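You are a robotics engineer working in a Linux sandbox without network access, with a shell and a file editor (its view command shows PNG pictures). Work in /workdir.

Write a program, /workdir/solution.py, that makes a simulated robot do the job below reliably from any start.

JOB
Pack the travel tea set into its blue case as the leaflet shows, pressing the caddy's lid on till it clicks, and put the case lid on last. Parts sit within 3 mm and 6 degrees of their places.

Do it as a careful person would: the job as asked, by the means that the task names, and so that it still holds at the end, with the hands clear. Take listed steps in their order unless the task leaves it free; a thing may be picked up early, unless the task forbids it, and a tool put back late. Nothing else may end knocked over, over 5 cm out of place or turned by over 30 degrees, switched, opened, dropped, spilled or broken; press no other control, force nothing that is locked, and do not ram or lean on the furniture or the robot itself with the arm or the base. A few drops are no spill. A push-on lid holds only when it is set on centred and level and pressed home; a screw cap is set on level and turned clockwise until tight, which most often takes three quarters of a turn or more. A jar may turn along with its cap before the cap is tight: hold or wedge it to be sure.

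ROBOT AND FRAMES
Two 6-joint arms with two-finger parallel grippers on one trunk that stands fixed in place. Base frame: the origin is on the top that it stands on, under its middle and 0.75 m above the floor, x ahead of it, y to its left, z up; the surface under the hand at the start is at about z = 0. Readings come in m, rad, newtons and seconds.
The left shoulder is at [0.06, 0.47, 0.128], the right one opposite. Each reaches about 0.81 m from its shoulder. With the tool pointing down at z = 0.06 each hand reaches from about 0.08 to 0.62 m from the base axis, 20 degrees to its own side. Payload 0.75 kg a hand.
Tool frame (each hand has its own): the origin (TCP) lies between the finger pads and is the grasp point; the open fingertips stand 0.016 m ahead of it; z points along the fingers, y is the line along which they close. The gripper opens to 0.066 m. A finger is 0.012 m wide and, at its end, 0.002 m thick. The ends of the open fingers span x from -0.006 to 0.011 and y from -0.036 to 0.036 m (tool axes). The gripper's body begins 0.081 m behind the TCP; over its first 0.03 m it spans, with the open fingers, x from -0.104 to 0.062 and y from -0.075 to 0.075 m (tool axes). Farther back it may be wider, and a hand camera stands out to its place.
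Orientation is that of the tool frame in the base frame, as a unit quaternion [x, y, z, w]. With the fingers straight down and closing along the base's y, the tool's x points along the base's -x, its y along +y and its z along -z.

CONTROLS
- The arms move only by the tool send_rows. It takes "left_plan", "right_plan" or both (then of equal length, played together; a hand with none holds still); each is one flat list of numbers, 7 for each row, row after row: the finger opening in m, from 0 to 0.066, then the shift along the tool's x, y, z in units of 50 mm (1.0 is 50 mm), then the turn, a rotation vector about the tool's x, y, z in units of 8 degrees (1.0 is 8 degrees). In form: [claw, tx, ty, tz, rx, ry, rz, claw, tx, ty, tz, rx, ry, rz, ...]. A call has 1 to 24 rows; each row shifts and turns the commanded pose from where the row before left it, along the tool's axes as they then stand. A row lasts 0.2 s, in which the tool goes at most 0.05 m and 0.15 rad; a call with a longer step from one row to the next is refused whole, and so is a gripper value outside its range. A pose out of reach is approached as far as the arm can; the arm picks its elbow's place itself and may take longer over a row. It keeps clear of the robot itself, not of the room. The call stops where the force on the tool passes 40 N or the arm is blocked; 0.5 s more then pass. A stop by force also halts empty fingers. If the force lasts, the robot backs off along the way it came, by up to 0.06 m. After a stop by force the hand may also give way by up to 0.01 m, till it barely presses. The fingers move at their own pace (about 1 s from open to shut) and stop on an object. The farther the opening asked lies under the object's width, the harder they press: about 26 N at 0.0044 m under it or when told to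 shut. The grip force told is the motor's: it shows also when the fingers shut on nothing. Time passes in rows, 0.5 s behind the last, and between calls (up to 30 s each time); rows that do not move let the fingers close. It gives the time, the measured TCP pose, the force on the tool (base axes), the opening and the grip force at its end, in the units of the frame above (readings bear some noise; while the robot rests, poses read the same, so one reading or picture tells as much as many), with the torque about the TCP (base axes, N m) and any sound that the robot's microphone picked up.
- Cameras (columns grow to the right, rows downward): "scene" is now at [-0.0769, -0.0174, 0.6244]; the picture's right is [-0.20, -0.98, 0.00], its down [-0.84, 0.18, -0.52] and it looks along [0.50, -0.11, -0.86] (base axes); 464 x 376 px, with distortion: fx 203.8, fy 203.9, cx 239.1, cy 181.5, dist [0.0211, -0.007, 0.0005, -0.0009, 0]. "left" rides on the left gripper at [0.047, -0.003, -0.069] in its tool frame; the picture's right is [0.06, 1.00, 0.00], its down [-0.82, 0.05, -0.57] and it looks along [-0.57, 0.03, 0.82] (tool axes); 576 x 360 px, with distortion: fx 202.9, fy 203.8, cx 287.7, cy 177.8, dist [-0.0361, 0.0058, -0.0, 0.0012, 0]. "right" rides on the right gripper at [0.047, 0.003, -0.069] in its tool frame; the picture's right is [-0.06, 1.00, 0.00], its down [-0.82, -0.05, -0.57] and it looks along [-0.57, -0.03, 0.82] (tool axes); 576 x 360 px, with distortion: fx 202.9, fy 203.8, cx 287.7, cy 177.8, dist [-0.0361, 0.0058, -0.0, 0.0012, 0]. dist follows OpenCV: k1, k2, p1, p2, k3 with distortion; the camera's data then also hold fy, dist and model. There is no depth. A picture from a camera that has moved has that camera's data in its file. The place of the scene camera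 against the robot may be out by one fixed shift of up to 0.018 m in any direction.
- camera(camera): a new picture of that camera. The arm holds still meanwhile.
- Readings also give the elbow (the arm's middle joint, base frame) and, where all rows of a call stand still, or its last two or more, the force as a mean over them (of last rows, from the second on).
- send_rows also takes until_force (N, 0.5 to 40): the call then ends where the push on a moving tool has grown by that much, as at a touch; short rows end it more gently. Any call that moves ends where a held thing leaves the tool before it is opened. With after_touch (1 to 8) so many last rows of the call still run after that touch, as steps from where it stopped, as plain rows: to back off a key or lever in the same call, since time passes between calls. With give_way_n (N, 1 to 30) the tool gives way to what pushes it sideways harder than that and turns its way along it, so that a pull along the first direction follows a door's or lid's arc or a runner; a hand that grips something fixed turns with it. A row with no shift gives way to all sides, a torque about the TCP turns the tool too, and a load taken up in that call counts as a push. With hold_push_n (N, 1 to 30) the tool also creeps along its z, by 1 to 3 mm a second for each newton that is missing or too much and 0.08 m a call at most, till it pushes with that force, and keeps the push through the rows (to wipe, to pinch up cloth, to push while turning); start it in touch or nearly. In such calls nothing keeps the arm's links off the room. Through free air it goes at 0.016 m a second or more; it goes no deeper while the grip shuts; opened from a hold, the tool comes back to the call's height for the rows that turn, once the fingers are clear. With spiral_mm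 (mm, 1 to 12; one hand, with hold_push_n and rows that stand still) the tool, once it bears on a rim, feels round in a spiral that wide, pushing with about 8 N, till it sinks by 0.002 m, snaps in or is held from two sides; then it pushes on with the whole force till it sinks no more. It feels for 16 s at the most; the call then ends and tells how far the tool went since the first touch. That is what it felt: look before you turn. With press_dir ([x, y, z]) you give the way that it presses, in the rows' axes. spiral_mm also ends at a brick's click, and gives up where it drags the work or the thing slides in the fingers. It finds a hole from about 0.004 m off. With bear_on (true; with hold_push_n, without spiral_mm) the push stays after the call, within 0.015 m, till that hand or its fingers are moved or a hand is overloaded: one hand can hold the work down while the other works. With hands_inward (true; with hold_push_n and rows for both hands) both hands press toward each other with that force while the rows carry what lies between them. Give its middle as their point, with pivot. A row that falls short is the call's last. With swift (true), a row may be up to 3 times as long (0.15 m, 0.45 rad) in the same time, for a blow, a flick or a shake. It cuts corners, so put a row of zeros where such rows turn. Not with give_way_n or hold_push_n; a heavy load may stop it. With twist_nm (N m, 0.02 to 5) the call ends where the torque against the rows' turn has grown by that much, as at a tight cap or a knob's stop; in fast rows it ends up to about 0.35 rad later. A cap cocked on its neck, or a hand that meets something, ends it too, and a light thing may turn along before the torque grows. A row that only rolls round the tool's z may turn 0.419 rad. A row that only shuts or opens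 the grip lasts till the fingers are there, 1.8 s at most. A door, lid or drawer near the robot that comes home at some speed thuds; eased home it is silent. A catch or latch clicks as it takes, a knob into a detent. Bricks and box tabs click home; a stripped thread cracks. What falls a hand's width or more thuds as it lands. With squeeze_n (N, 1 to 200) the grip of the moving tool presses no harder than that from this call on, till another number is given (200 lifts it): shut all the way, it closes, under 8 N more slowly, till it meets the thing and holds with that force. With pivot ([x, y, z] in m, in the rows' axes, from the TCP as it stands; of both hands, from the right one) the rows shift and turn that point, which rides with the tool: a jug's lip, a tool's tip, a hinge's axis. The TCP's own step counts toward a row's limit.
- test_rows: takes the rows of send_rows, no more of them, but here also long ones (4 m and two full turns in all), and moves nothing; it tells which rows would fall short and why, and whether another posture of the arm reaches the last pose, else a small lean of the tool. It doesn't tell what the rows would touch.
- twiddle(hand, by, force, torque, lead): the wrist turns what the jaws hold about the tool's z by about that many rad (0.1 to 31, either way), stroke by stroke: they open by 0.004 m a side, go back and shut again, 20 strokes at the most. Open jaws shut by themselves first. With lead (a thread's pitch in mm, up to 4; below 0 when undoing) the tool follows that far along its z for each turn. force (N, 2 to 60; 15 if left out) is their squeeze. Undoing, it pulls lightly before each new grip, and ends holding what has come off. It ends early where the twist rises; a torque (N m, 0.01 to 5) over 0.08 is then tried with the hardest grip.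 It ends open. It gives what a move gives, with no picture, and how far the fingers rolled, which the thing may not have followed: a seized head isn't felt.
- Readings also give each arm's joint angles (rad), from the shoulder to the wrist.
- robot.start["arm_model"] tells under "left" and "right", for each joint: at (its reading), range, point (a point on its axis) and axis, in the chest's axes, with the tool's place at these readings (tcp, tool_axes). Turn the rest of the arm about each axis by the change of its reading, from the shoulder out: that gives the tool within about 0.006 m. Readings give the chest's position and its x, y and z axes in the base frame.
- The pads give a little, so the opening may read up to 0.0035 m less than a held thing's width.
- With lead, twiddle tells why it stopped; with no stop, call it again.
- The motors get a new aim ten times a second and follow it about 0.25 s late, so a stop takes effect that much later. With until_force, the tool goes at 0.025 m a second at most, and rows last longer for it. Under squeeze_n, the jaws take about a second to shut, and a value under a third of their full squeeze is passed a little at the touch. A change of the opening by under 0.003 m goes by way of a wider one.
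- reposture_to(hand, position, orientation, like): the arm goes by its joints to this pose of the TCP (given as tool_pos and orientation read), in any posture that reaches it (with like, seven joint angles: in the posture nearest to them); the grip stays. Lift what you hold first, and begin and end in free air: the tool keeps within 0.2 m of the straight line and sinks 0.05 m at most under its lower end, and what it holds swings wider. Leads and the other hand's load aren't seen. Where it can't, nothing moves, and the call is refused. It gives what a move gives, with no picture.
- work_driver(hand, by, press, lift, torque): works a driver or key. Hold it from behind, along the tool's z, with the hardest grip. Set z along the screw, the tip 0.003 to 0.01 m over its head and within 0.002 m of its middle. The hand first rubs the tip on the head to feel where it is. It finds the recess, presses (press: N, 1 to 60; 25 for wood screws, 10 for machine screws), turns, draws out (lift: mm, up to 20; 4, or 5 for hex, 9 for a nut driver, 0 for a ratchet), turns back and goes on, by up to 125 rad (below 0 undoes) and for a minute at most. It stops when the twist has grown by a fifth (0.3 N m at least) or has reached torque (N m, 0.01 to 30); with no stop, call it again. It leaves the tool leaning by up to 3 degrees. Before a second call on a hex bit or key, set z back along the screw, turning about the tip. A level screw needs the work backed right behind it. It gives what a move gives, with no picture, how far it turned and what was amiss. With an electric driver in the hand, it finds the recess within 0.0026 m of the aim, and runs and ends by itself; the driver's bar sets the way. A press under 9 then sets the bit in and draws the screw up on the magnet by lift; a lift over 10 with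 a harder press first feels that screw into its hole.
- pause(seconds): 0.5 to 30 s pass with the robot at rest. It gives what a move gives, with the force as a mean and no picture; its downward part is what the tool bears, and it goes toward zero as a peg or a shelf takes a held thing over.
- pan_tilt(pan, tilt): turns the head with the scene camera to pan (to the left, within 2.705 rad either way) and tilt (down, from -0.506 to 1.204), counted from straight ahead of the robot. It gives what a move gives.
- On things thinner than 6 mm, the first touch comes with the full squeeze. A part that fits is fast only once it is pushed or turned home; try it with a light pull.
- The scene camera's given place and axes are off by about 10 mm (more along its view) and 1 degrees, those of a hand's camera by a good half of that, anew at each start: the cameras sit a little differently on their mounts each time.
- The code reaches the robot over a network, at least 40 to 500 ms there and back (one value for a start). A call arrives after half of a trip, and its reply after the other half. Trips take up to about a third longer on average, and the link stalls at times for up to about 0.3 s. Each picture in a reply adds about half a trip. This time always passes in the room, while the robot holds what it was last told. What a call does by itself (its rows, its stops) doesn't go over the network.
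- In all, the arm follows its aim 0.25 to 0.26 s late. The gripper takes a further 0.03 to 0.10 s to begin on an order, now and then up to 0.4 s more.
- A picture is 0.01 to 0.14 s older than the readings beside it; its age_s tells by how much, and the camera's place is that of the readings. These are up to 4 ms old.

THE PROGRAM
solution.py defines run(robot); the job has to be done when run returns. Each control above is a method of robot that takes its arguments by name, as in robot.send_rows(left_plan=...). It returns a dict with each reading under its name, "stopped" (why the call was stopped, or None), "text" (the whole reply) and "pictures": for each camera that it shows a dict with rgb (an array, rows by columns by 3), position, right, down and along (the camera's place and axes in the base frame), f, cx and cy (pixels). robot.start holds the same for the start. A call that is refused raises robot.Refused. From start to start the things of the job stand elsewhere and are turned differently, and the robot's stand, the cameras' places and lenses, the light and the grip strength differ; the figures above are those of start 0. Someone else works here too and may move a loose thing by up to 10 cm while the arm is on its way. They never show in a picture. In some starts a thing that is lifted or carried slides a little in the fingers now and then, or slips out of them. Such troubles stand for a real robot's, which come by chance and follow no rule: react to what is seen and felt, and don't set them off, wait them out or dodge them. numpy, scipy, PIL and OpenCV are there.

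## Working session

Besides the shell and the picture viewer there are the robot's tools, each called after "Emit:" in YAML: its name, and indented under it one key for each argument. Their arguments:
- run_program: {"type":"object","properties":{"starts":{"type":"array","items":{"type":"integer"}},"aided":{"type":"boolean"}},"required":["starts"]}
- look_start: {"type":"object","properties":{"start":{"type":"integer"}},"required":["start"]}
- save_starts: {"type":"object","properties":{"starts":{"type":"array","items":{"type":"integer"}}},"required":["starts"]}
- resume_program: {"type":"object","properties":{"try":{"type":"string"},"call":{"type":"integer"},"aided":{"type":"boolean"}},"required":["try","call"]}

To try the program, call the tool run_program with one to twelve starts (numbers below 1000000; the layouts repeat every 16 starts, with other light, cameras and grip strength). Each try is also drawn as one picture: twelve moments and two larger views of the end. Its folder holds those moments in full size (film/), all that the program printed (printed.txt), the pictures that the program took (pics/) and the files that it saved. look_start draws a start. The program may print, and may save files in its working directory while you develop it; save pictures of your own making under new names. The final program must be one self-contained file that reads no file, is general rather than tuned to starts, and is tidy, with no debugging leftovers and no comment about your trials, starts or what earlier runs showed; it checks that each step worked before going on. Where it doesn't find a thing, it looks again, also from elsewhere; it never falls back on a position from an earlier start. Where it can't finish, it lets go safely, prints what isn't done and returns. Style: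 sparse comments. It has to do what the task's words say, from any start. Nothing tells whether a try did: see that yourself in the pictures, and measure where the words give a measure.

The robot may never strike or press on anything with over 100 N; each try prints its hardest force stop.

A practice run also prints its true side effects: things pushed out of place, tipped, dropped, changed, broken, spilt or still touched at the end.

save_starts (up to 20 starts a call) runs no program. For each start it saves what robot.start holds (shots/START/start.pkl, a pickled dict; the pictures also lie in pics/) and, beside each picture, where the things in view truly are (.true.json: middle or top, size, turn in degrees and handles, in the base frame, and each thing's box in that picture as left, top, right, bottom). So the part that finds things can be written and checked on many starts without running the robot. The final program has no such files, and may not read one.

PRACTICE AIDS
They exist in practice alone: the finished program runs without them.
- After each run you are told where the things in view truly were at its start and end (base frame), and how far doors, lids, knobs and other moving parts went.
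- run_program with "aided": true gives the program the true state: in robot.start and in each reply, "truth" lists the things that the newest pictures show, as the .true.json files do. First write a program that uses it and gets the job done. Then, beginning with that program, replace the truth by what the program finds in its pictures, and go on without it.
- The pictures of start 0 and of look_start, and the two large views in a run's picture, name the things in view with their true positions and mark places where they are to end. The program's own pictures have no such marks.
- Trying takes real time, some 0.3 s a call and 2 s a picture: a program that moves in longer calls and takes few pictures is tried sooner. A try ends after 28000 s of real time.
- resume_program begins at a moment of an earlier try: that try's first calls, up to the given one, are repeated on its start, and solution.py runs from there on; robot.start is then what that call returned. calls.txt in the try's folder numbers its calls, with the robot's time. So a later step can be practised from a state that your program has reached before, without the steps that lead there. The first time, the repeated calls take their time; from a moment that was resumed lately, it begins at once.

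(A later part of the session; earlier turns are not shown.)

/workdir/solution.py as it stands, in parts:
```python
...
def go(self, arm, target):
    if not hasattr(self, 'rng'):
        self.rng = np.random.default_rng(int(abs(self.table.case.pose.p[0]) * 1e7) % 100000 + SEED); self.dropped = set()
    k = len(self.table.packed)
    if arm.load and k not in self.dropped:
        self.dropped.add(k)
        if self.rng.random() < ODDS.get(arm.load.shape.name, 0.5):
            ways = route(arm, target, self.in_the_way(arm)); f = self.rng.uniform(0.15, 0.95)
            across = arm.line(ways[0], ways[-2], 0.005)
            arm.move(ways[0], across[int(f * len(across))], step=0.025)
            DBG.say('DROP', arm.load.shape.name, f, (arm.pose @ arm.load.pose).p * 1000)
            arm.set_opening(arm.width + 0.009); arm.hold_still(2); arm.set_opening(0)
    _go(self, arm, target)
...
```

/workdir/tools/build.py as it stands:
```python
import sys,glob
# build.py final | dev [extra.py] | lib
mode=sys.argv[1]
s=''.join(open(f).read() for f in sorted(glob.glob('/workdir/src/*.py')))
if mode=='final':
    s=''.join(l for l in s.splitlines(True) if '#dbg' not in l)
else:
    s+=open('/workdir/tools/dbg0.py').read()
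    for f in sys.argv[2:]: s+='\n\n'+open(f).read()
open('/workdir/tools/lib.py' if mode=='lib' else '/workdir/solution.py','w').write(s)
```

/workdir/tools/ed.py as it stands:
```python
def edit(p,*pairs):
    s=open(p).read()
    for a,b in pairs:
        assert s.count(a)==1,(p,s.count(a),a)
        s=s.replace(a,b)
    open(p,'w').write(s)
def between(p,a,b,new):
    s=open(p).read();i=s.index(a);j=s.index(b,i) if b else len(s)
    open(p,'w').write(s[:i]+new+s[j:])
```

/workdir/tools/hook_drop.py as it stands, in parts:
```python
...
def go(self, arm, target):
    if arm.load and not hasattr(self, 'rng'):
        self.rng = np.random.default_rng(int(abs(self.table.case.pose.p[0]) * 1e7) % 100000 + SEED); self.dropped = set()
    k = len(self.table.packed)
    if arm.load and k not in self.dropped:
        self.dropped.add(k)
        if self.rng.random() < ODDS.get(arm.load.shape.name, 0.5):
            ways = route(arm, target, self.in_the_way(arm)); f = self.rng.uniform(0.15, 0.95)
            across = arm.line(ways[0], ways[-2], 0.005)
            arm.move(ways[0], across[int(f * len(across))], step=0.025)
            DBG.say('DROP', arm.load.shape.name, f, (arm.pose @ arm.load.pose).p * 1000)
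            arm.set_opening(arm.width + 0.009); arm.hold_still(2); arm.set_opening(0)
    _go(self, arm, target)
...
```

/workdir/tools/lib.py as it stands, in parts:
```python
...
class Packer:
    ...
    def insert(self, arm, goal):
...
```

Emit:
run_program:
  starts: [15,19,22,23,24,25,27,28]
  aided: true

```text
start 15: the program ran to its end; ended at 0 s after 0 calls; force stops 0; side effects: none; picture: runs/017_start15/film.png
truly, at the start (base frame, m): green tea cup middle [0.126, 0.033, 0.02], turned 29.0 degrees; green tea cup middle [0.176, 0.138, 0.029], turned -37.0 degrees; green tea cup middle [0.215, 0.045, 0.029], turned -90.0 degrees; green tea cup middle [0.298, 0.106, 0.029], turned -93.0 degrees; green travel teapot middle [0.412, 0.215, 0.037], turned -110.0 degrees; steel tea strainer middle [0.385, 0.125, 0.033], turned -90.0 degrees; green teapot lid middle [0.3, 0.205, 0.023], turned -90.0 degrees; red tea caddy middle [0.215, -0.04, 0.04], turned -90.0 degrees; blue case lid middle [0.256, -0.301, 0.069], turned 0.0 degrees; gold caddy lid middle [0.158, -0.12, 0.017], turned -44.0 degrees; tea set case middle [0.35, -0.04, 0.023], turned -90.0 degrees; tea set work board middle [0.3, -0.07, 0.005], turned -90.0 degrees; wooden bead middle [0.243, 0.28, 0.021], turned 10.0 degrees; wooden bead middle [0.251, 0.293, 0.021], turned 135.0 degrees; wooden bead middle [0.229, 0.287, 0.021], turned -14.0 degrees; tea set leaflet middle [0.552, -0.06, 0.133], turned -90.0 degrees
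truly, at the end (base frame, m): green tea cup middle [0.126, 0.033, 0.02], turned 29.0 degrees; green tea cup middle [0.176, 0.138, 0.029], turned -37.0 degrees; green tea cup middle [0.215, 0.045, 0.029], turned -90.0 degrees; green tea cup middle [0.298, 0.106, 0.029], turned -93.0 degrees; green travel teapot middle [0.412, 0.215, 0.037], turned -110.0 degrees; steel tea strainer middle [0.385, 0.125, 0.033], turned -90.0 degrees; green teapot lid middle [0.3, 0.205, 0.023], turned -90.0 degrees; red tea caddy middle [0.215, -0.04, 0.04], turned -90.0 degrees; blue case lid middle [0.256, -0.301, 0.069], turned 0.0 degrees; gold caddy lid middle [0.158, -0.12, 0.017], turned -44.0 degrees; tea set case middle [0.35, -0.04, 0.023], turned -90.0 degrees; tea set work board middle [0.3, -0.07, 0.005], turned -90.0 degrees; wooden bead middle [0.243, 0.28, 0.021], turned 10.0 degrees; wooden bead middle [0.251, 0.293, 0.021], turned 135.0 degrees; wooden bead middle [0.229, 0.287, 0.021], turned -14.0 degrees; tea set leaflet middle [0.552, -0.06, 0.133], turned -90.0 degrees
^^^^^^^^^^^^^^^^^^^^^^^^^^^^^^^^^^^^^^^^^^^^^^^^^^^^^^^^^^^^^^^
                                for x, y, z, yaw, pitch in SURVEY[arm.name]])
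                                ^^^^^^^^^^^^^^^^^^^^^^^^^^^^^^^^^^^^^^^^^^^^^
  File "solution.py", line 1456, in look_from
    self.park(self.other(arm))
    ~~~~~~~~~^^^^^^^^^^^^^^^^^
  File "solution.py", line 1446, in park
    self.go(arm, target)
    ~~~~~~~^^^^^^^^^^^^^
  File "solution.py", line 1917, in go
    self.rng = np.random.default_rng(int(abs(self.table.case.pose.p[0]) * 1e7) % 100000 + SEED); self.dropped = set()
                                             ^^^^^^^^^^^^^^^^^^^^
AttributeError: 'NoneType' object has no attribute 'pose'

real 0 s, cpu 0 s, 0 pictures, 0 calls, t=0

start 19: the program ran to its end; ended at 0 s after 0 calls; force stops 0; side effects: none; picture: runs/017_start19/film.png
truly, at the start (base frame, m): green tea cup middle [0.259, 0.193, 0.029], turned 104.0 degrees; green tea cup middle [0.204, 0.101, 0.029], turned -104.0 degrees; green tea cup middle [0.14, -0.031, 0.025], turned -14.0 degrees; green tea cup middle [0.345, 0.336, 0.02], turned -63.0 degrees; green travel teapot middle [0.422, 0.208, 0.037], turned -14.0 degrees; steel tea strainer middle [0.385, 0.125, 0.033], turned -90.0 degrees; green teapot lid middle [0.137, 0.213, 0.018], turned -52.0 degrees; red tea caddy middle [0.312, 0.125, 0.04], turned -2.0 degrees; blue case lid middle [0.212, -0.301, 0.069], turned -16.0 degrees; gold caddy lid middle [0.22, 0.031, 0.017], turned -70.0 degrees; tea set case middle [0.35, -0.04, 0.023], turned -90.0 degrees; tea set work board middle [0.3, -0.07, 0.005], turned -90.0 degrees; tea set leaflet middle [0.552, -0.06, 0.133], turned -90.0 degrees; wooden bead middle [0.238, 0.324, 0.021], turned 16.0 degrees; wooden bead middle [0.245, 0.338, 0.021], turned 141.0 degrees; wooden bead middle [0.223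, 0.33, 0.021], turned -7.0 degrees
truly, at the end (base frame, m): green tea cup middle [0.259, 0.193, 0.029], turned 104.0 degrees; green tea cup middle [0.204, 0.101, 0.029], turned -104.0 degrees; green tea cup middle [0.14, -0.031, 0.025], turned -14.0 degrees; green tea cup middle [0.345, 0.336, 0.02], turned -63.0 degrees; green travel teapot middle [0.422, 0.208, 0.037], turned -14.0 degrees; steel tea strainer middle [0.385, 0.125, 0.033], turned -90.0 degrees; green teapot lid middle [0.137, 0.213, 0.018], turned -52.0 degrees; red tea caddy middle [0.312, 0.125, 0.04], turned -2.0 degrees; blue case lid middle [0.212, -0.301, 0.069], turned -16.0 degrees; gold caddy lid middle [0.22, 0.031, 0.017], turned -70.0 degrees; tea set case middle [0.35, -0.04, 0.023], turned -90.0 degrees; tea set work board middle [0.3, -0.07, 0.005], turned -90.0 degrees; tea set leaflet middle [0.552, -0.06, 0.133], turned -90.0 degrees; wooden bead middle [0.238, 0.324, 0.021], turned 16.0 degrees; wooden bead middle [0.245, 0.338, 0.021], turned 141.0 degrees; wooden bead middle [0.223, 0.33, 0.021], turned -7.0 degrees
^^^^^^^^^^^^^^^^^^^^^^^^^^^^^^^^^^^^^^^^^^^^^^^^^^^^^^^^^^^^^^^
                                for x, y, z, yaw, pitch in SURVEY[arm.name]])
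                                ^^^^^^^^^^^^^^^^^^^^^^^^^^^^^^^^^^^^^^^^^^^^^
  File "solution.py", line 1456, in look_from
    self.park(self.other(arm))
    ~~~~~~~~~^^^^^^^^^^^^^^^^^
  File "solution.py", line 1446, in park
    self.go(arm, target)
    ~~~~~~~^^^^^^^^^^^^^
  File "solution.py", line 1917, in go
    self.rng = np.random.default_rng(int(abs(self.table.case.pose.p[0]) * 1e7) % 100000 + SEED); self.dropped = set()
                                             ^^^^^^^^^^^^^^^^^^^^
AttributeError: 'NoneType' object has no attribute 'pose'

real 0 s, cpu 0 s, 0 pictures, 0 calls, t=0

start 22: the program ran to its end; ended at 0 s after 0 calls; force stops 0; side effects: none; picture: runs/017_start22/film.png
truly, at the start (base frame, m): green tea cup middle [0.223, -0.003, 0.029], turned 151.0 degrees; green tea cup middle [0.17, 0.075, 0.029], turned 130.0 degrees; green tea cup middle [0.065, -0.079, 0.02], turned 175.0 degrees; green tea cup middle [0.267, 0.076, 0.029], turned -20.0 degrees; green travel teapot middle [0.385, 0.148, 0.037], turned -90.0 degrees; steel tea strainer middle [0.307, 0.163, 0.033], turned -142.0 degrees; green teapot lid middle [0.056, 0.146, 0.014], turned 70.0 degrees; red tea caddy middle [0.132, -0.053, 0.035], turned -159.0 degrees; blue case lid middle [0.314, -0.414, 0.069], turned 60.0 degrees; gold caddy lid middle [0.235, -0.186, 0.017], turned 2.0 degrees; wooden bead middle [0.243, 0.23, 0.021], turned 10.0 degrees; tea set case middle [0.35, -0.09, 0.023], turned -90.0 degrees; wooden bead middle [0.251, 0.243, 0.021], turned 135.0 degrees; wooden bead middle [0.229, 0.237, 0.021], turned -14.0 degrees; wooden bead middle [0.257, 0.257, 0.021], turned -100.0 degrees; wooden bead middle [0.238, 0.25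, 0.021], turned 109.0 degrees
truly, at the end (base frame, m): green tea cup middle [0.223, -0.003, 0.029], turned 151.0 degrees; green tea cup middle [0.17, 0.075, 0.029], turned 130.0 degrees; green tea cup middle [0.065, -0.079, 0.02], turned 175.0 degrees; green tea cup middle [0.267, 0.076, 0.029], turned -20.0 degrees; green travel teapot middle [0.385, 0.148, 0.037], turned -90.0 degrees; steel tea strainer middle [0.307, 0.163, 0.033], turned -142.0 degrees; green teapot lid middle [0.056, 0.146, 0.014], turned 70.0 degrees; red tea caddy middle [0.132, -0.053, 0.035], turned -159.0 degrees; blue case lid middle [0.314, -0.414, 0.069], turned 60.0 degrees; gold caddy lid middle [0.235, -0.186, 0.017], turned 2.0 degrees; wooden bead middle [0.243, 0.23, 0.021], turned 10.0 degrees; tea set case middle [0.35, -0.09, 0.023], turned -90.0 degrees; wooden bead middle [0.251, 0.243, 0.021], turned 135.0 degrees; wooden bead middle [0.229, 0.237, 0.021], turned -14.0 degrees; wooden bead middle [0.257, 0.257, 0.021], turned -100.0 degrees; wooden bead middle [0.238, 0.25, 0.021], turned 109.0 degrees
^^^^^^^^^^^^^^^^^^^^^^^^^^^^^^^^^^^^^^^^^^^^^^^^^^^^^^^^^^^^^^^
                                for x, y, z, yaw, pitch in SURVEY[arm.name]])
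                                ^^^^^^^^^^^^^^^^^^^^^^^^^^^^^^^^^^^^^^^^^^^^^
  File "solution.py", line 1456, in look_from
    self.park(self.other(arm))
    ~~~~~~~~~^^^^^^^^^^^^^^^^^
  File "solution.py", line 1446, in park
    self.go(arm, target)
    ~~~~~~~^^^^^^^^^^^^^
  File "solution.py", line 1917, in go
    self.rng = np.random.default_rng(int(abs(self.table.case.pose.p[0]) * 1e7) % 100000 + SEED); self.dropped = set()
                                             ^^^^^^^^^^^^^^^^^^^^
AttributeError: 'NoneType' object has no attribute 'pose'

real 0 s, cpu 0 s, 0 pictures, 0 calls, t=0

start 23: the program ran to its end; ended at 0 s after 0 calls; force stops 0; side effects: none; picture: runs/017_start23/film.png
truly, at the start (base frame, m): green tea cup middle [0.284, 0.2, 0.029], turned -142.0 degrees; green tea cup middle [0.134, -0.175, 0.024], turned 118.0 degrees; green tea cup middle [0.214, 0.101, 0.029], turned 13.0 degrees; green tea cup middle [0.11, 0.225, 0.02], turned 144.0 degrees; green travel teapot middle [0.4, 0.211, 0.037], turned 57.0 degrees; steel tea strainer middle [0.375, 0.114, 0.033], turned -99.0 degrees; green teapot lid middle [0.142, -0.003, 0.019], turned -160.0 degrees; red tea caddy middle [0.233, -0.091, 0.04], turned -61.0 degrees; blue case lid middle [0.312, -0.311, 0.069], turned -36.0 degrees; gold caddy lid middle [0.132, 0.142, 0.008], turned 91.0 degrees; tea set case middle [0.35, -0.04, 0.023], turned -90.0 degrees; tea set work board middle [0.3, -0.07, 0.005], turned -90.0 degrees; tea set leaflet middle [0.552, -0.06, 0.133], turned -90.0 degrees; wooden bead middle [0.243, 0.28, 0.021], turned 10.0 degrees; wooden bead middle [0.251, 0.293, 0.021], turned 135.0 degrees; wooden bead middle [0.229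, 0.287, 0.021], turned -14.0 degrees
truly, at the end (base frame, m): green tea cup middle [0.284, 0.2, 0.029], turned -142.0 degrees; green tea cup middle [0.134, -0.175, 0.024], turned 118.0 degrees; green tea cup middle [0.214, 0.101, 0.029], turned 13.0 degrees; green tea cup middle [0.11, 0.225, 0.02], turned 144.0 degrees; green travel teapot middle [0.4, 0.211, 0.037], turned 57.0 degrees; steel tea strainer middle [0.375, 0.114, 0.033], turned -99.0 degrees; green teapot lid middle [0.142, -0.003, 0.019], turned -160.0 degrees; red tea caddy middle [0.233, -0.091, 0.04], turned -61.0 degrees; blue case lid middle [0.312, -0.311, 0.069], turned -36.0 degrees; gold caddy lid middle [0.132, 0.142, 0.008], turned 91.0 degrees; tea set case middle [0.35, -0.04, 0.023], turned -90.0 degrees; tea set work board middle [0.3, -0.07, 0.005], turned -90.0 degrees; tea set leaflet middle [0.552, -0.06, 0.133], turned -90.0 degrees; wooden bead middle [0.243, 0.28, 0.021], turned 10.0 degrees; wooden bead middle [0.251, 0.293, 0.021], turned 135.0 degrees; wooden bead middle [0.229, 0.287, 0.021], turned -14.0 degrees
^^^^^^^^^^^^^^^^^^^^^^^^^^^^^^^^^^^^^^^^^^^^^^^^^^^^^^^^^^^^^^^
                                for x, y, z, yaw, pitch in SURVEY[arm.name]])
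                                ^^^^^^^^^^^^^^^^^^^^^^^^^^^^^^^^^^^^^^^^^^^^^
  File "solution.py", line 1456, in look_from
    self.park(self.other(arm))
    ~~~~~~~~~^^^^^^^^^^^^^^^^^
  File "solution.py", line 1446, in park
    self.go(arm, target)
    ~~~~~~~^^^^^^^^^^^^^
  File "solution.py", line 1917, in go
    self.rng = np.random.default_rng(int(abs(self.table.case.pose.p[0]) * 1e7) % 100000 + SEED); self.dropped = set()
                                             ^^^^^^^^^^^^^^^^^^^^
AttributeError: 'NoneType' object has no attribute 'pose'

real 0 s, cpu 0 s, 0 pictures, 0 calls, t=0

start 24: the program ran to its end; ended at 0 s after 0 calls; force stops 0; side effects: none; picture: runs/017_start24/film.png
truly, at the start (base frame, m): green tea cup middle [0.346, 0.329, 0.02], turned -34.0 degrees; green tea cup middle [0.144, 0.055, 0.026], turned -12.0 degrees; green tea cup middle [0.215, 0.095, 0.029], turned -90.0 degrees; green tea cup middle [0.14, -0.045, 0.025], turned -117.0 degrees; green travel teapot middle [0.385, 0.248, 0.037], turned -90.0 degrees; steel tea strainer middle [0.385, 0.175, 0.033], turned -90.0 degrees; green teapot lid middle [0.281, 0.184, 0.023], turned -154.0 degrees; red tea caddy middle [0.103, 0.197, 0.022], turned -98.0 degrees; blue case lid middle [0.298, -0.269, 0.069], turned 112.0 degrees; gold caddy lid middle [0.223, 0.013, 0.017], turned 115.0 degrees; tea set case middle [0.35, 0.01, 0.023], turned -90.0 degrees; tea set work board middle [0.3, -0.02, 0.005], turned -90.0 degrees; tea set leaflet middle [0.552, -0.01, 0.133], turned -90.0 degrees; wooden bead middle [0.243, 0.33, 0.021], turned 10.0 degrees; wooden bead middle [0.251, 0.343, 0.021], turned 135.0 degrees; wooden bead middle [0.229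, 0.337, 0.021], turned -14.0 degrees
truly, at the end (base frame, m): green tea cup middle [0.346, 0.329, 0.02], turned -34.0 degrees; green tea cup middle [0.144, 0.055, 0.026], turned -12.0 degrees; green tea cup middle [0.215, 0.095, 0.029], turned -90.0 degrees; green tea cup middle [0.14, -0.045, 0.025], turned -117.0 degrees; green travel teapot middle [0.385, 0.248, 0.037], turned -90.0 degrees; steel tea strainer middle [0.385, 0.175, 0.033], turned -90.0 degrees; green teapot lid middle [0.281, 0.184, 0.023], turned -154.0 degrees; red tea caddy middle [0.103, 0.197, 0.022], turned -98.0 degrees; blue case lid middle [0.298, -0.269, 0.069], turned 112.0 degrees; gold caddy lid middle [0.223, 0.013, 0.017], turned 115.0 degrees; tea set case middle [0.35, 0.01, 0.023], turned -90.0 degrees; tea set work board middle [0.3, -0.02, 0.005], turned -90.0 degrees; tea set leaflet middle [0.552, -0.01, 0.133], turned -90.0 degrees; wooden bead middle [0.243, 0.33, 0.021], turned 10.0 degrees; wooden bead middle [0.251, 0.343, 0.021], turned 135.0 degrees; wooden bead middle [0.229, 0.337, 0.021], turned -14.0 degrees
^^^^^^^^^^^^^^^^^^^^^^^^^^^^^^^^^^^^^^^^^^^^^^^^^^^^^^^^^^^^^^^
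                                for x, y, z, yaw, pitch in SURVEY[arm.name]])
                                ^^^^^^^^^^^^^^^^^^^^^^^^^^^^^^^^^^^^^^^^^^^^^
  File "solution.py", line 1456, in look_from
    self.park(self.other(arm))
    ~~~~~~~~~^^^^^^^^^^^^^^^^^
  File "solution.py", line 1446, in park
    self.go(arm, target)
    ~~~~~~~^^^^^^^^^^^^^
  File "solution.py", line 1917, in go
    self.rng = np.random.default_rng(int(abs(self.table.case.pose.p[0]) * 1e7) % 100000 + SEED); self.dropped = set()
                                             ^^^^^^^^^^^^^^^^^^^^
AttributeError: 'NoneType' object has no attribute 'pose'

real 0 s, cpu 0 s, 0 pictures, 0 calls, t=0

start 25: the program ran to its end; ended at 0 s after 0 calls; force stops 0; side effects: none; picture: runs/017_start25/film.png
truly, at the start (base frame, m): green tea cup middle [0.143, 0.214, 0.026], turned -51.0 degrees; green tea cup middle [0.101, -0.113, 0.02], turned 9.0 degrees; green tea cup middle [0.217, -0.07, 0.029], turned -111.0 degrees; green tea cup middle [0.266, 0.128, 0.029], turned -98.0 degrees; green travel teapot middle [0.385, 0.198, 0.037], turned -90.0 degrees; steel tea strainer middle [0.385, 0.125, 0.033], turned -90.0 degrees; green teapot lid middle [0.3, 0.205, 0.023], turned -90.0 degrees; red tea caddy middle [0.128, 0.1, 0.031], turned -103.0 degrees; blue case lid middle [0.317, -0.302, 0.069], turned -79.0 degrees; gold caddy lid middle [0.141, -0.038, 0.013], turned 29.0 degrees; tea set case middle [0.35, -0.04, 0.023], turned -90.0 degrees; wooden bead middle [0.243, 0.28, 0.021], turned 10.0 degrees; tea set work board middle [0.3, -0.07, 0.005], turned -90.0 degrees; wooden bead middle [0.251, 0.293, 0.021], turned 135.0 degrees; wooden bead middle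 [0.229, 0.287, 0.021], turned -14.0 degrees; wooden bead middle [0.257, 0.307, 0.021], turned -100.0 degrees
truly, at the end (base frame, m): green tea cup middle [0.143, 0.214, 0.026], turned -51.0 degrees; green tea cup middle [0.101, -0.113, 0.02], turned 9.0 degrees; green tea cup middle [0.217, -0.07, 0.029], turned -111.0 degrees; green tea cup middle [0.266, 0.128, 0.029], turned -98.0 degrees; green travel teapot middle [0.385, 0.198, 0.037], turned -90.0 degrees; steel tea strainer middle [0.385, 0.125, 0.033], turned -90.0 degrees; green teapot lid middle [0.3, 0.205, 0.023], turned -90.0 degrees; red tea caddy middle [0.128, 0.1, 0.031], turned -103.0 degrees; blue case lid middle [0.317, -0.302, 0.069], turned -79.0 degrees; gold caddy lid middle [0.141, -0.038, 0.013], turned 29.0 degrees; tea set case middle [0.35, -0.04, 0.023], turned -90.0 degrees; wooden bead middle [0.243, 0.28, 0.021], turned 10.0 degrees; tea set work board middle [0.3, -0.07, 0.005], turned -90.0 degrees; wooden bead middle [0.251, 0.293, 0.021], turned 135.0 degrees; wooden bead middle [0.229, 0.287, 0.021], turned -14.0 degrees; wooden bead middle [0.257, 0.307, 0.021], turned -100.0 degrees
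^^^^^^^^^^^^^^^^^^^^^^^^^^^^^^^^^^^^^^^^^^^^^^^^^^^^^^^^^^^^^^^
                                for x, y, z, yaw, pitch in SURVEY[arm.name]])
                                ^^^^^^^^^^^^^^^^^^^^^^^^^^^^^^^^^^^^^^^^^^^^^
  File "solution.py", line 1456, in look_from
    self.park(self.other(arm))
    ~~~~~~~~~^^^^^^^^^^^^^^^^^
  File "solution.py", line 1446, in park
    self.go(arm, target)
    ~~~~~~~^^^^^^^^^^^^^
  File "solution.py", line 1917, in go
    self.rng = np.random.default_rng(int(abs(self.table.case.pose.p[0]) * 1e7) % 100000 + SEED); self.dropped = set()
                                             ^^^^^^^^^^^^^^^^^^^^
AttributeError: 'NoneType' object has no attribute 'pose'

real 0 s, cpu 0 s, 0 pictures, 0 calls, t=0

start 27: the program ran to its end; ended at 0 s after 0 calls; force stops 0; side effects: none; picture: runs/017_start27/film.png
truly, at the start (base frame, m): green tea cup middle [0.125, -0.015, 0.02], turned 39.0 degrees; green tea cup middle [0.127, 0.239, 0.02], turned 108.0 degrees; green tea cup middle [0.2, -0.013, 0.029], turned -100.0 degrees; green tea cup middle [0.364, 0.334, 0.02], turned -45.0 degrees; green travel teapot middle [0.251, 0.223, 0.037], turned 159.0 degrees; steel tea strainer middle [0.401, 0.191, 0.033], turned -68.0 degrees; green teapot lid middle [0.141, 0.092, 0.019], turned 103.0 degrees; red tea caddy middle [0.346, -0.144, 0.04], turned 127.0 degrees; blue case lid middle [0.311, -0.312, 0.069], turned -30.0 degrees; gold caddy lid middle [0.142, -0.109, 0.013], turned 64.0 degrees; tea set case middle [0.35, 0.01, 0.023], turned -90.0 degrees; tea set work board middle [0.3, -0.02, 0.005], turned -90.0 degrees; tea set leaflet middle [0.552, -0.01, 0.133], turned -90.0 degrees; wooden bead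 middle [0.243, 0.33, 0.021], turned 10.0 degrees; wooden bead middle [0.251, 0.343, 0.021], turned 135.0 degrees; wooden bead middle [0.229, 0.337, 0.021], turned -14.0 degrees
truly, at the end (base frame, m): green tea cup middle [0.125, -0.015, 0.02], turned 39.0 degrees; green tea cup middle [0.127, 0.239, 0.02], turned 108.0 degrees; green tea cup middle [0.2, -0.013, 0.029], turned -100.0 degrees; green tea cup middle [0.364, 0.334, 0.02], turned -45.0 degrees; green travel teapot middle [0.251, 0.223, 0.037], turned 159.0 degrees; steel tea strainer middle [0.401, 0.191, 0.033], turned -68.0 degrees; green teapot lid middle [0.141, 0.092, 0.019], turned 103.0 degrees; red tea caddy middle [0.346, -0.144, 0.04], turned 127.0 degrees; blue case lid middle [0.311, -0.312, 0.069], turned -30.0 degrees; gold caddy lid middle [0.142, -0.109, 0.013], turned 64.0 degrees; tea set case middle [0.35, 0.01, 0.023], turned -90.0 degrees; tea set work board middle [0.3, -0.02, 0.005], turned -90.0 degrees; tea set leaflet middle [0.552, -0.01, 0.133], turned -90.0 degrees; wooden bead middle [0.243, 0.33, 0.021], turned 10.0 degrees; wooden bead middle [0.251, 0.343, 0.021], turned 135.0 degrees; wooden bead middle [0.229, 0.337, 0.021], turned -14.0 degrees
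^^^^^^^^^^^^^^^^^^^^^^^^^^^^^^^^^^^^^^^^^^^^^^^^^^^^^^^^^^^^^^^
                                for x, y, z, yaw, pitch in SURVEY[arm.name]])
                                ^^^^^^^^^^^^^^^^^^^^^^^^^^^^^^^^^^^^^^^^^^^^^
  File "solution.py", line 1456, in look_from
    self.park(self.other(arm))
    ~~~~~~~~~^^^^^^^^^^^^^^^^^
  File "solution.py", line 1446, in park
    self.go(arm, target)
    ~~~~~~~^^^^^^^^^^^^^
  File "solution.py", line 1917, in go
    self.rng = np.random.default_rng(int(abs(self.table.case.pose.p[0]) * 1e7) % 100000 + SEED); self.dropped = set()
                                             ^^^^^^^^^^^^^^^^^^^^
AttributeError: 'NoneType' object has no attribute 'pose'

real 0 s, cpu 0 s, 0 pictures, 0 calls, t=0

start 28: the program ran to its end; ended at 0 s after 0 calls; force stops 0; side effects: none; picture: runs/017_start28/film.png
truly, at the start (base frame, m): green tea cup middle [0.23, 0.195, 0.029], turned 35.0 degrees; green tea cup middle [0.141, 0.049, 0.025], turned -42.0 degrees; green tea cup middle [0.137, 0.133, 0.024], turned 58.0 degrees; green tea cup middle [0.359, 0.111, 0.029], turned 169.0 degrees; green travel teapot middle [0.456, 0.208, 0.035], turned 162.0 degrees; steel tea strainer middle [0.086, -0.095, 0.024], turned 9.0 degrees; green teapot lid middle [0.35, 0.258, 0.02], turned 168.0 degrees; red tea caddy middle [0.358, -0.205, 0.04], turned -13.0 degrees; blue case lid middle [0.316, -0.357, 0.069], turned 163.0 degrees; gold caddy lid middle [0.234, -0.103, 0.017], turned -2.0 degrees; tea set case middle [0.35, -0.04, 0.023], turned -90.0 degrees; tea set work board middle [0.3, -0.07, 0.005], turned -90.0 degrees; tea set leaflet middle [0.552, -0.06, 0.133], turned -90.0 degrees; wooden bead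 middle [0.243, 0.28, 0.021], turned 10.0 degrees; wooden bead middle [0.251, 0.293, 0.021], turned 135.0 degrees; wooden bead middle [0.229, 0.287, 0.021], turned -14.0 degrees
truly, at the end (base frame, m): green tea cup middle [0.23, 0.195, 0.029], turned 35.0 degrees; green tea cup middle [0.141, 0.049, 0.025], turned -42.0 degrees; green tea cup middle [0.137, 0.133, 0.024], turned 58.0 degrees; green tea cup middle [0.359, 0.111, 0.029], turned 169.0 degrees; green travel teapot middle [0.456, 0.208, 0.035], turned 162.0 degrees; steel tea strainer middle [0.086, -0.095, 0.024], turned 9.0 degrees; green teapot lid middle [0.35, 0.258, 0.02], turned 168.0 degrees; red tea caddy middle [0.358, -0.205, 0.04], turned -13.0 degrees; blue case lid middle [0.316, -0.357, 0.069], turned 163.0 degrees; gold caddy lid middle [0.234, -0.103, 0.017], turned -2.0 degrees; tea set case middle [0.35, -0.04, 0.023], turned -90.0 degrees; tea set work board middle [0.3, -0.07, 0.005], turned -90.0 degrees; tea set leaflet middle [0.552, -0.06, 0.133], turned -90.0 degrees; wooden bead middle [0.243, 0.28, 0.021], turned 10.0 degrees; wooden bead middle [0.251, 0.293, 0.021], turned 135.0 degrees; wooden bead middle [0.229, 0.287, 0.021], turned -14.0 degrees
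^^^^^^^^^^^^^^^^^^^^^^^^^^^^^^^^^^^^^^^^^^^^^^^^^^^^^^^^^^^^^^^
                                for x, y, z, yaw, pitch in SURVEY[arm.name]])
                                ^^^^^^^^^^^^^^^^^^^^^^^^^^^^^^^^^^^^^^^^^^^^^
  File "solution.py", line 1456, in look_from
    self.park(self.other(arm))
    ~~~~~~~~~^^^^^^^^^^^^^^^^^
  File "solution.py", line 1446, in park
    self.go(arm, target)
    ~~~~~~~^^^^^^^^^^^^^
  File "solution.py", line 1917, in go
    self.rng = np.random.default_rng(int(abs(self.table.case.pose.p[0]) * 1e7) % 100000 + SEED); self.dropped = set()
                                             ^^^^^^^^^^^^^^^^^^^^
AttributeError: 'NoneType' object has no attribute 'pose'

real 0 s, cpu 0 s, 0 pictures, 0 calls, t=0
```

```bash
cd /workdir && python3 - <<'E'
import sys;sys.path.insert(0,'tools')
from ed import *
edit('tools/hook_drop.py',("    if not hasattr(self, 'rng'):\n","    if arm.load and not hasattr(self, 'rng'):\n"))
E
cat tools/hook_drop.py; cat tools/mock.py; ls runs | tail -10
```

```text
# dev only: drops parts on their way, to exercise the recovery
TRIES = 8
_go = Packer.go
def go(self, arm, target):
    if arm.load and not hasattr(self, 'rng'):
        self.rng = np.random.default_rng(int(abs(self.table.case.pose.p[0]) * 1e7) % 100000 + SEED); self.dropped = set()
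    k = len(self.table.packed)
    if arm.load and k not in self.dropped:
        self.dropped.add(k)
        if self.rng.random() < ODDS.get(arm.load.shape.name, 0.5):
            ways = route(arm, target, self.in_the_way(arm)); f = self.rng.uniform(0.15, 0.95)
            across = arm.line(ways[0], ways[-2], 0.005)
            arm.move(ways[0], across[int(f * len(across))], step=0.025)
            DBG.say('DROP', arm.load.shape.name, f, (arm.pose @ arm.load.pose).p * 1000)
            arm.set_opening(arm.width + 0.009); arm.hold_still(2); arm.set_opening(0)
    _go(self, arm, target)
Packer.go = go
SEED = 0
ODDS = {'cup': 0.3}
# replays the pictures of a run with a kinematic robot: catches Python errors
import sys;sys.path.insert(0,'/workdir/tools')
from off import *
d,A=load(glob.glob('/workdir/runs/*'+sys.argv[1])[-1]);DBG.on=True
class Mock:
    class Refused(Exception): pass
    def __init__(s): s.start=d['start'];s.r=dict(d['start']);s.n=0;s.P={h:A[h].forward(A[h].q) for h in A}
    def send_rows(s,left_plan=None,right_plan=None,**o):
        h='left' if left_plan else 'right';rows=np.reshape(left_plan or right_plan,(-1,7))
        for r in rows: s.P[h]=s.P[h]@Pose(r[1:4]*.05,rot(r[4:]*8*DEG))
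        s.r={**s.r,h+'_tool_pos':s.P[h].p,h+'_joint angles':np.insert(A[h].inverse(s.P[h]),2,0),h+'_grip_width':rows[-1,0] or d['log'][s.n]['width'],'text':'head pan\n','t':s.r['t']+.2*len(rows)+.5}
        return s.r
    def camera(s,camera):
        if s.n>=int(sys.argv[2]): raise SystemExit
        e=d['log'][s.n];s.n+=1
        return {'pictures':{camera:{**e['pic'],'rgb':cv2.imdecode(e['pic']['png'],1)}}}
try: lib._run(Mock())
except SystemExit: pass
finally: print('\n'.join(DBG.lines)[-3000:])
016_start26
016_start32
017_start15
017_start19
017_start22
017_start23
017_start24
017_start25
017_start27
017_start28
```

```bash
cd /workdir && sed -e "s#^d,A=load#exec(open('/workdir/tools/hook_drop.py').read().replace(\"{'cup': 0.3}\",\"{'teapot':1}\"),lib.__dict__)\nd,A=load#" tools/mock.py > /tmp/mock2.py && time python3 /tmp/mock2.py 016_start15 22 2>&1 | tail -22; python3 tools/build.py dev tools/hook_drop.py
```

```text
  62 PRINT the teapot is not where it was
  62 checkpoint 45 teapot
  64    TEXT 
  67    TEXT 
  72    TEXT 
  73    TEXT 
  73   discover teapot:0.55 [399.7 129.6  56.5]
  73 PLAN teapot at [399.8 129.7  56.4] tilt 0 left cost 1.0 pitch 0 yaw -110->-105 direct
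  78    TEXT 
  79    TEXT 
  79   #20 look teapot s=0.10 n=0 [-7.1 -2.9 -0.2] [-100.9   -5.0    0.0]
  79   discover teapot:0.34 [365.2 153.7  18.4]
  79 PRINT the teapot is not where it was
  79 checkpoint 55 teapot
  79 PLAN teapot at [365.8 154.2  17.5] tilt 43 left cost 8.9 pitch -20 yaw 95->-150 RELAY
  84    TEXT 
  87    TEXT 
  87   #21 look teapot s=0.00 n=0 [0.0 0.0 0.0] [0.0 0.0 0.0]
  87   discover
  87 PRINT the teapot is not where it was
  87 checkpoint 58 teapot
  91    TEXT 
real	0m40.741s
user	0m40.321s
sys	0m0.579s
```

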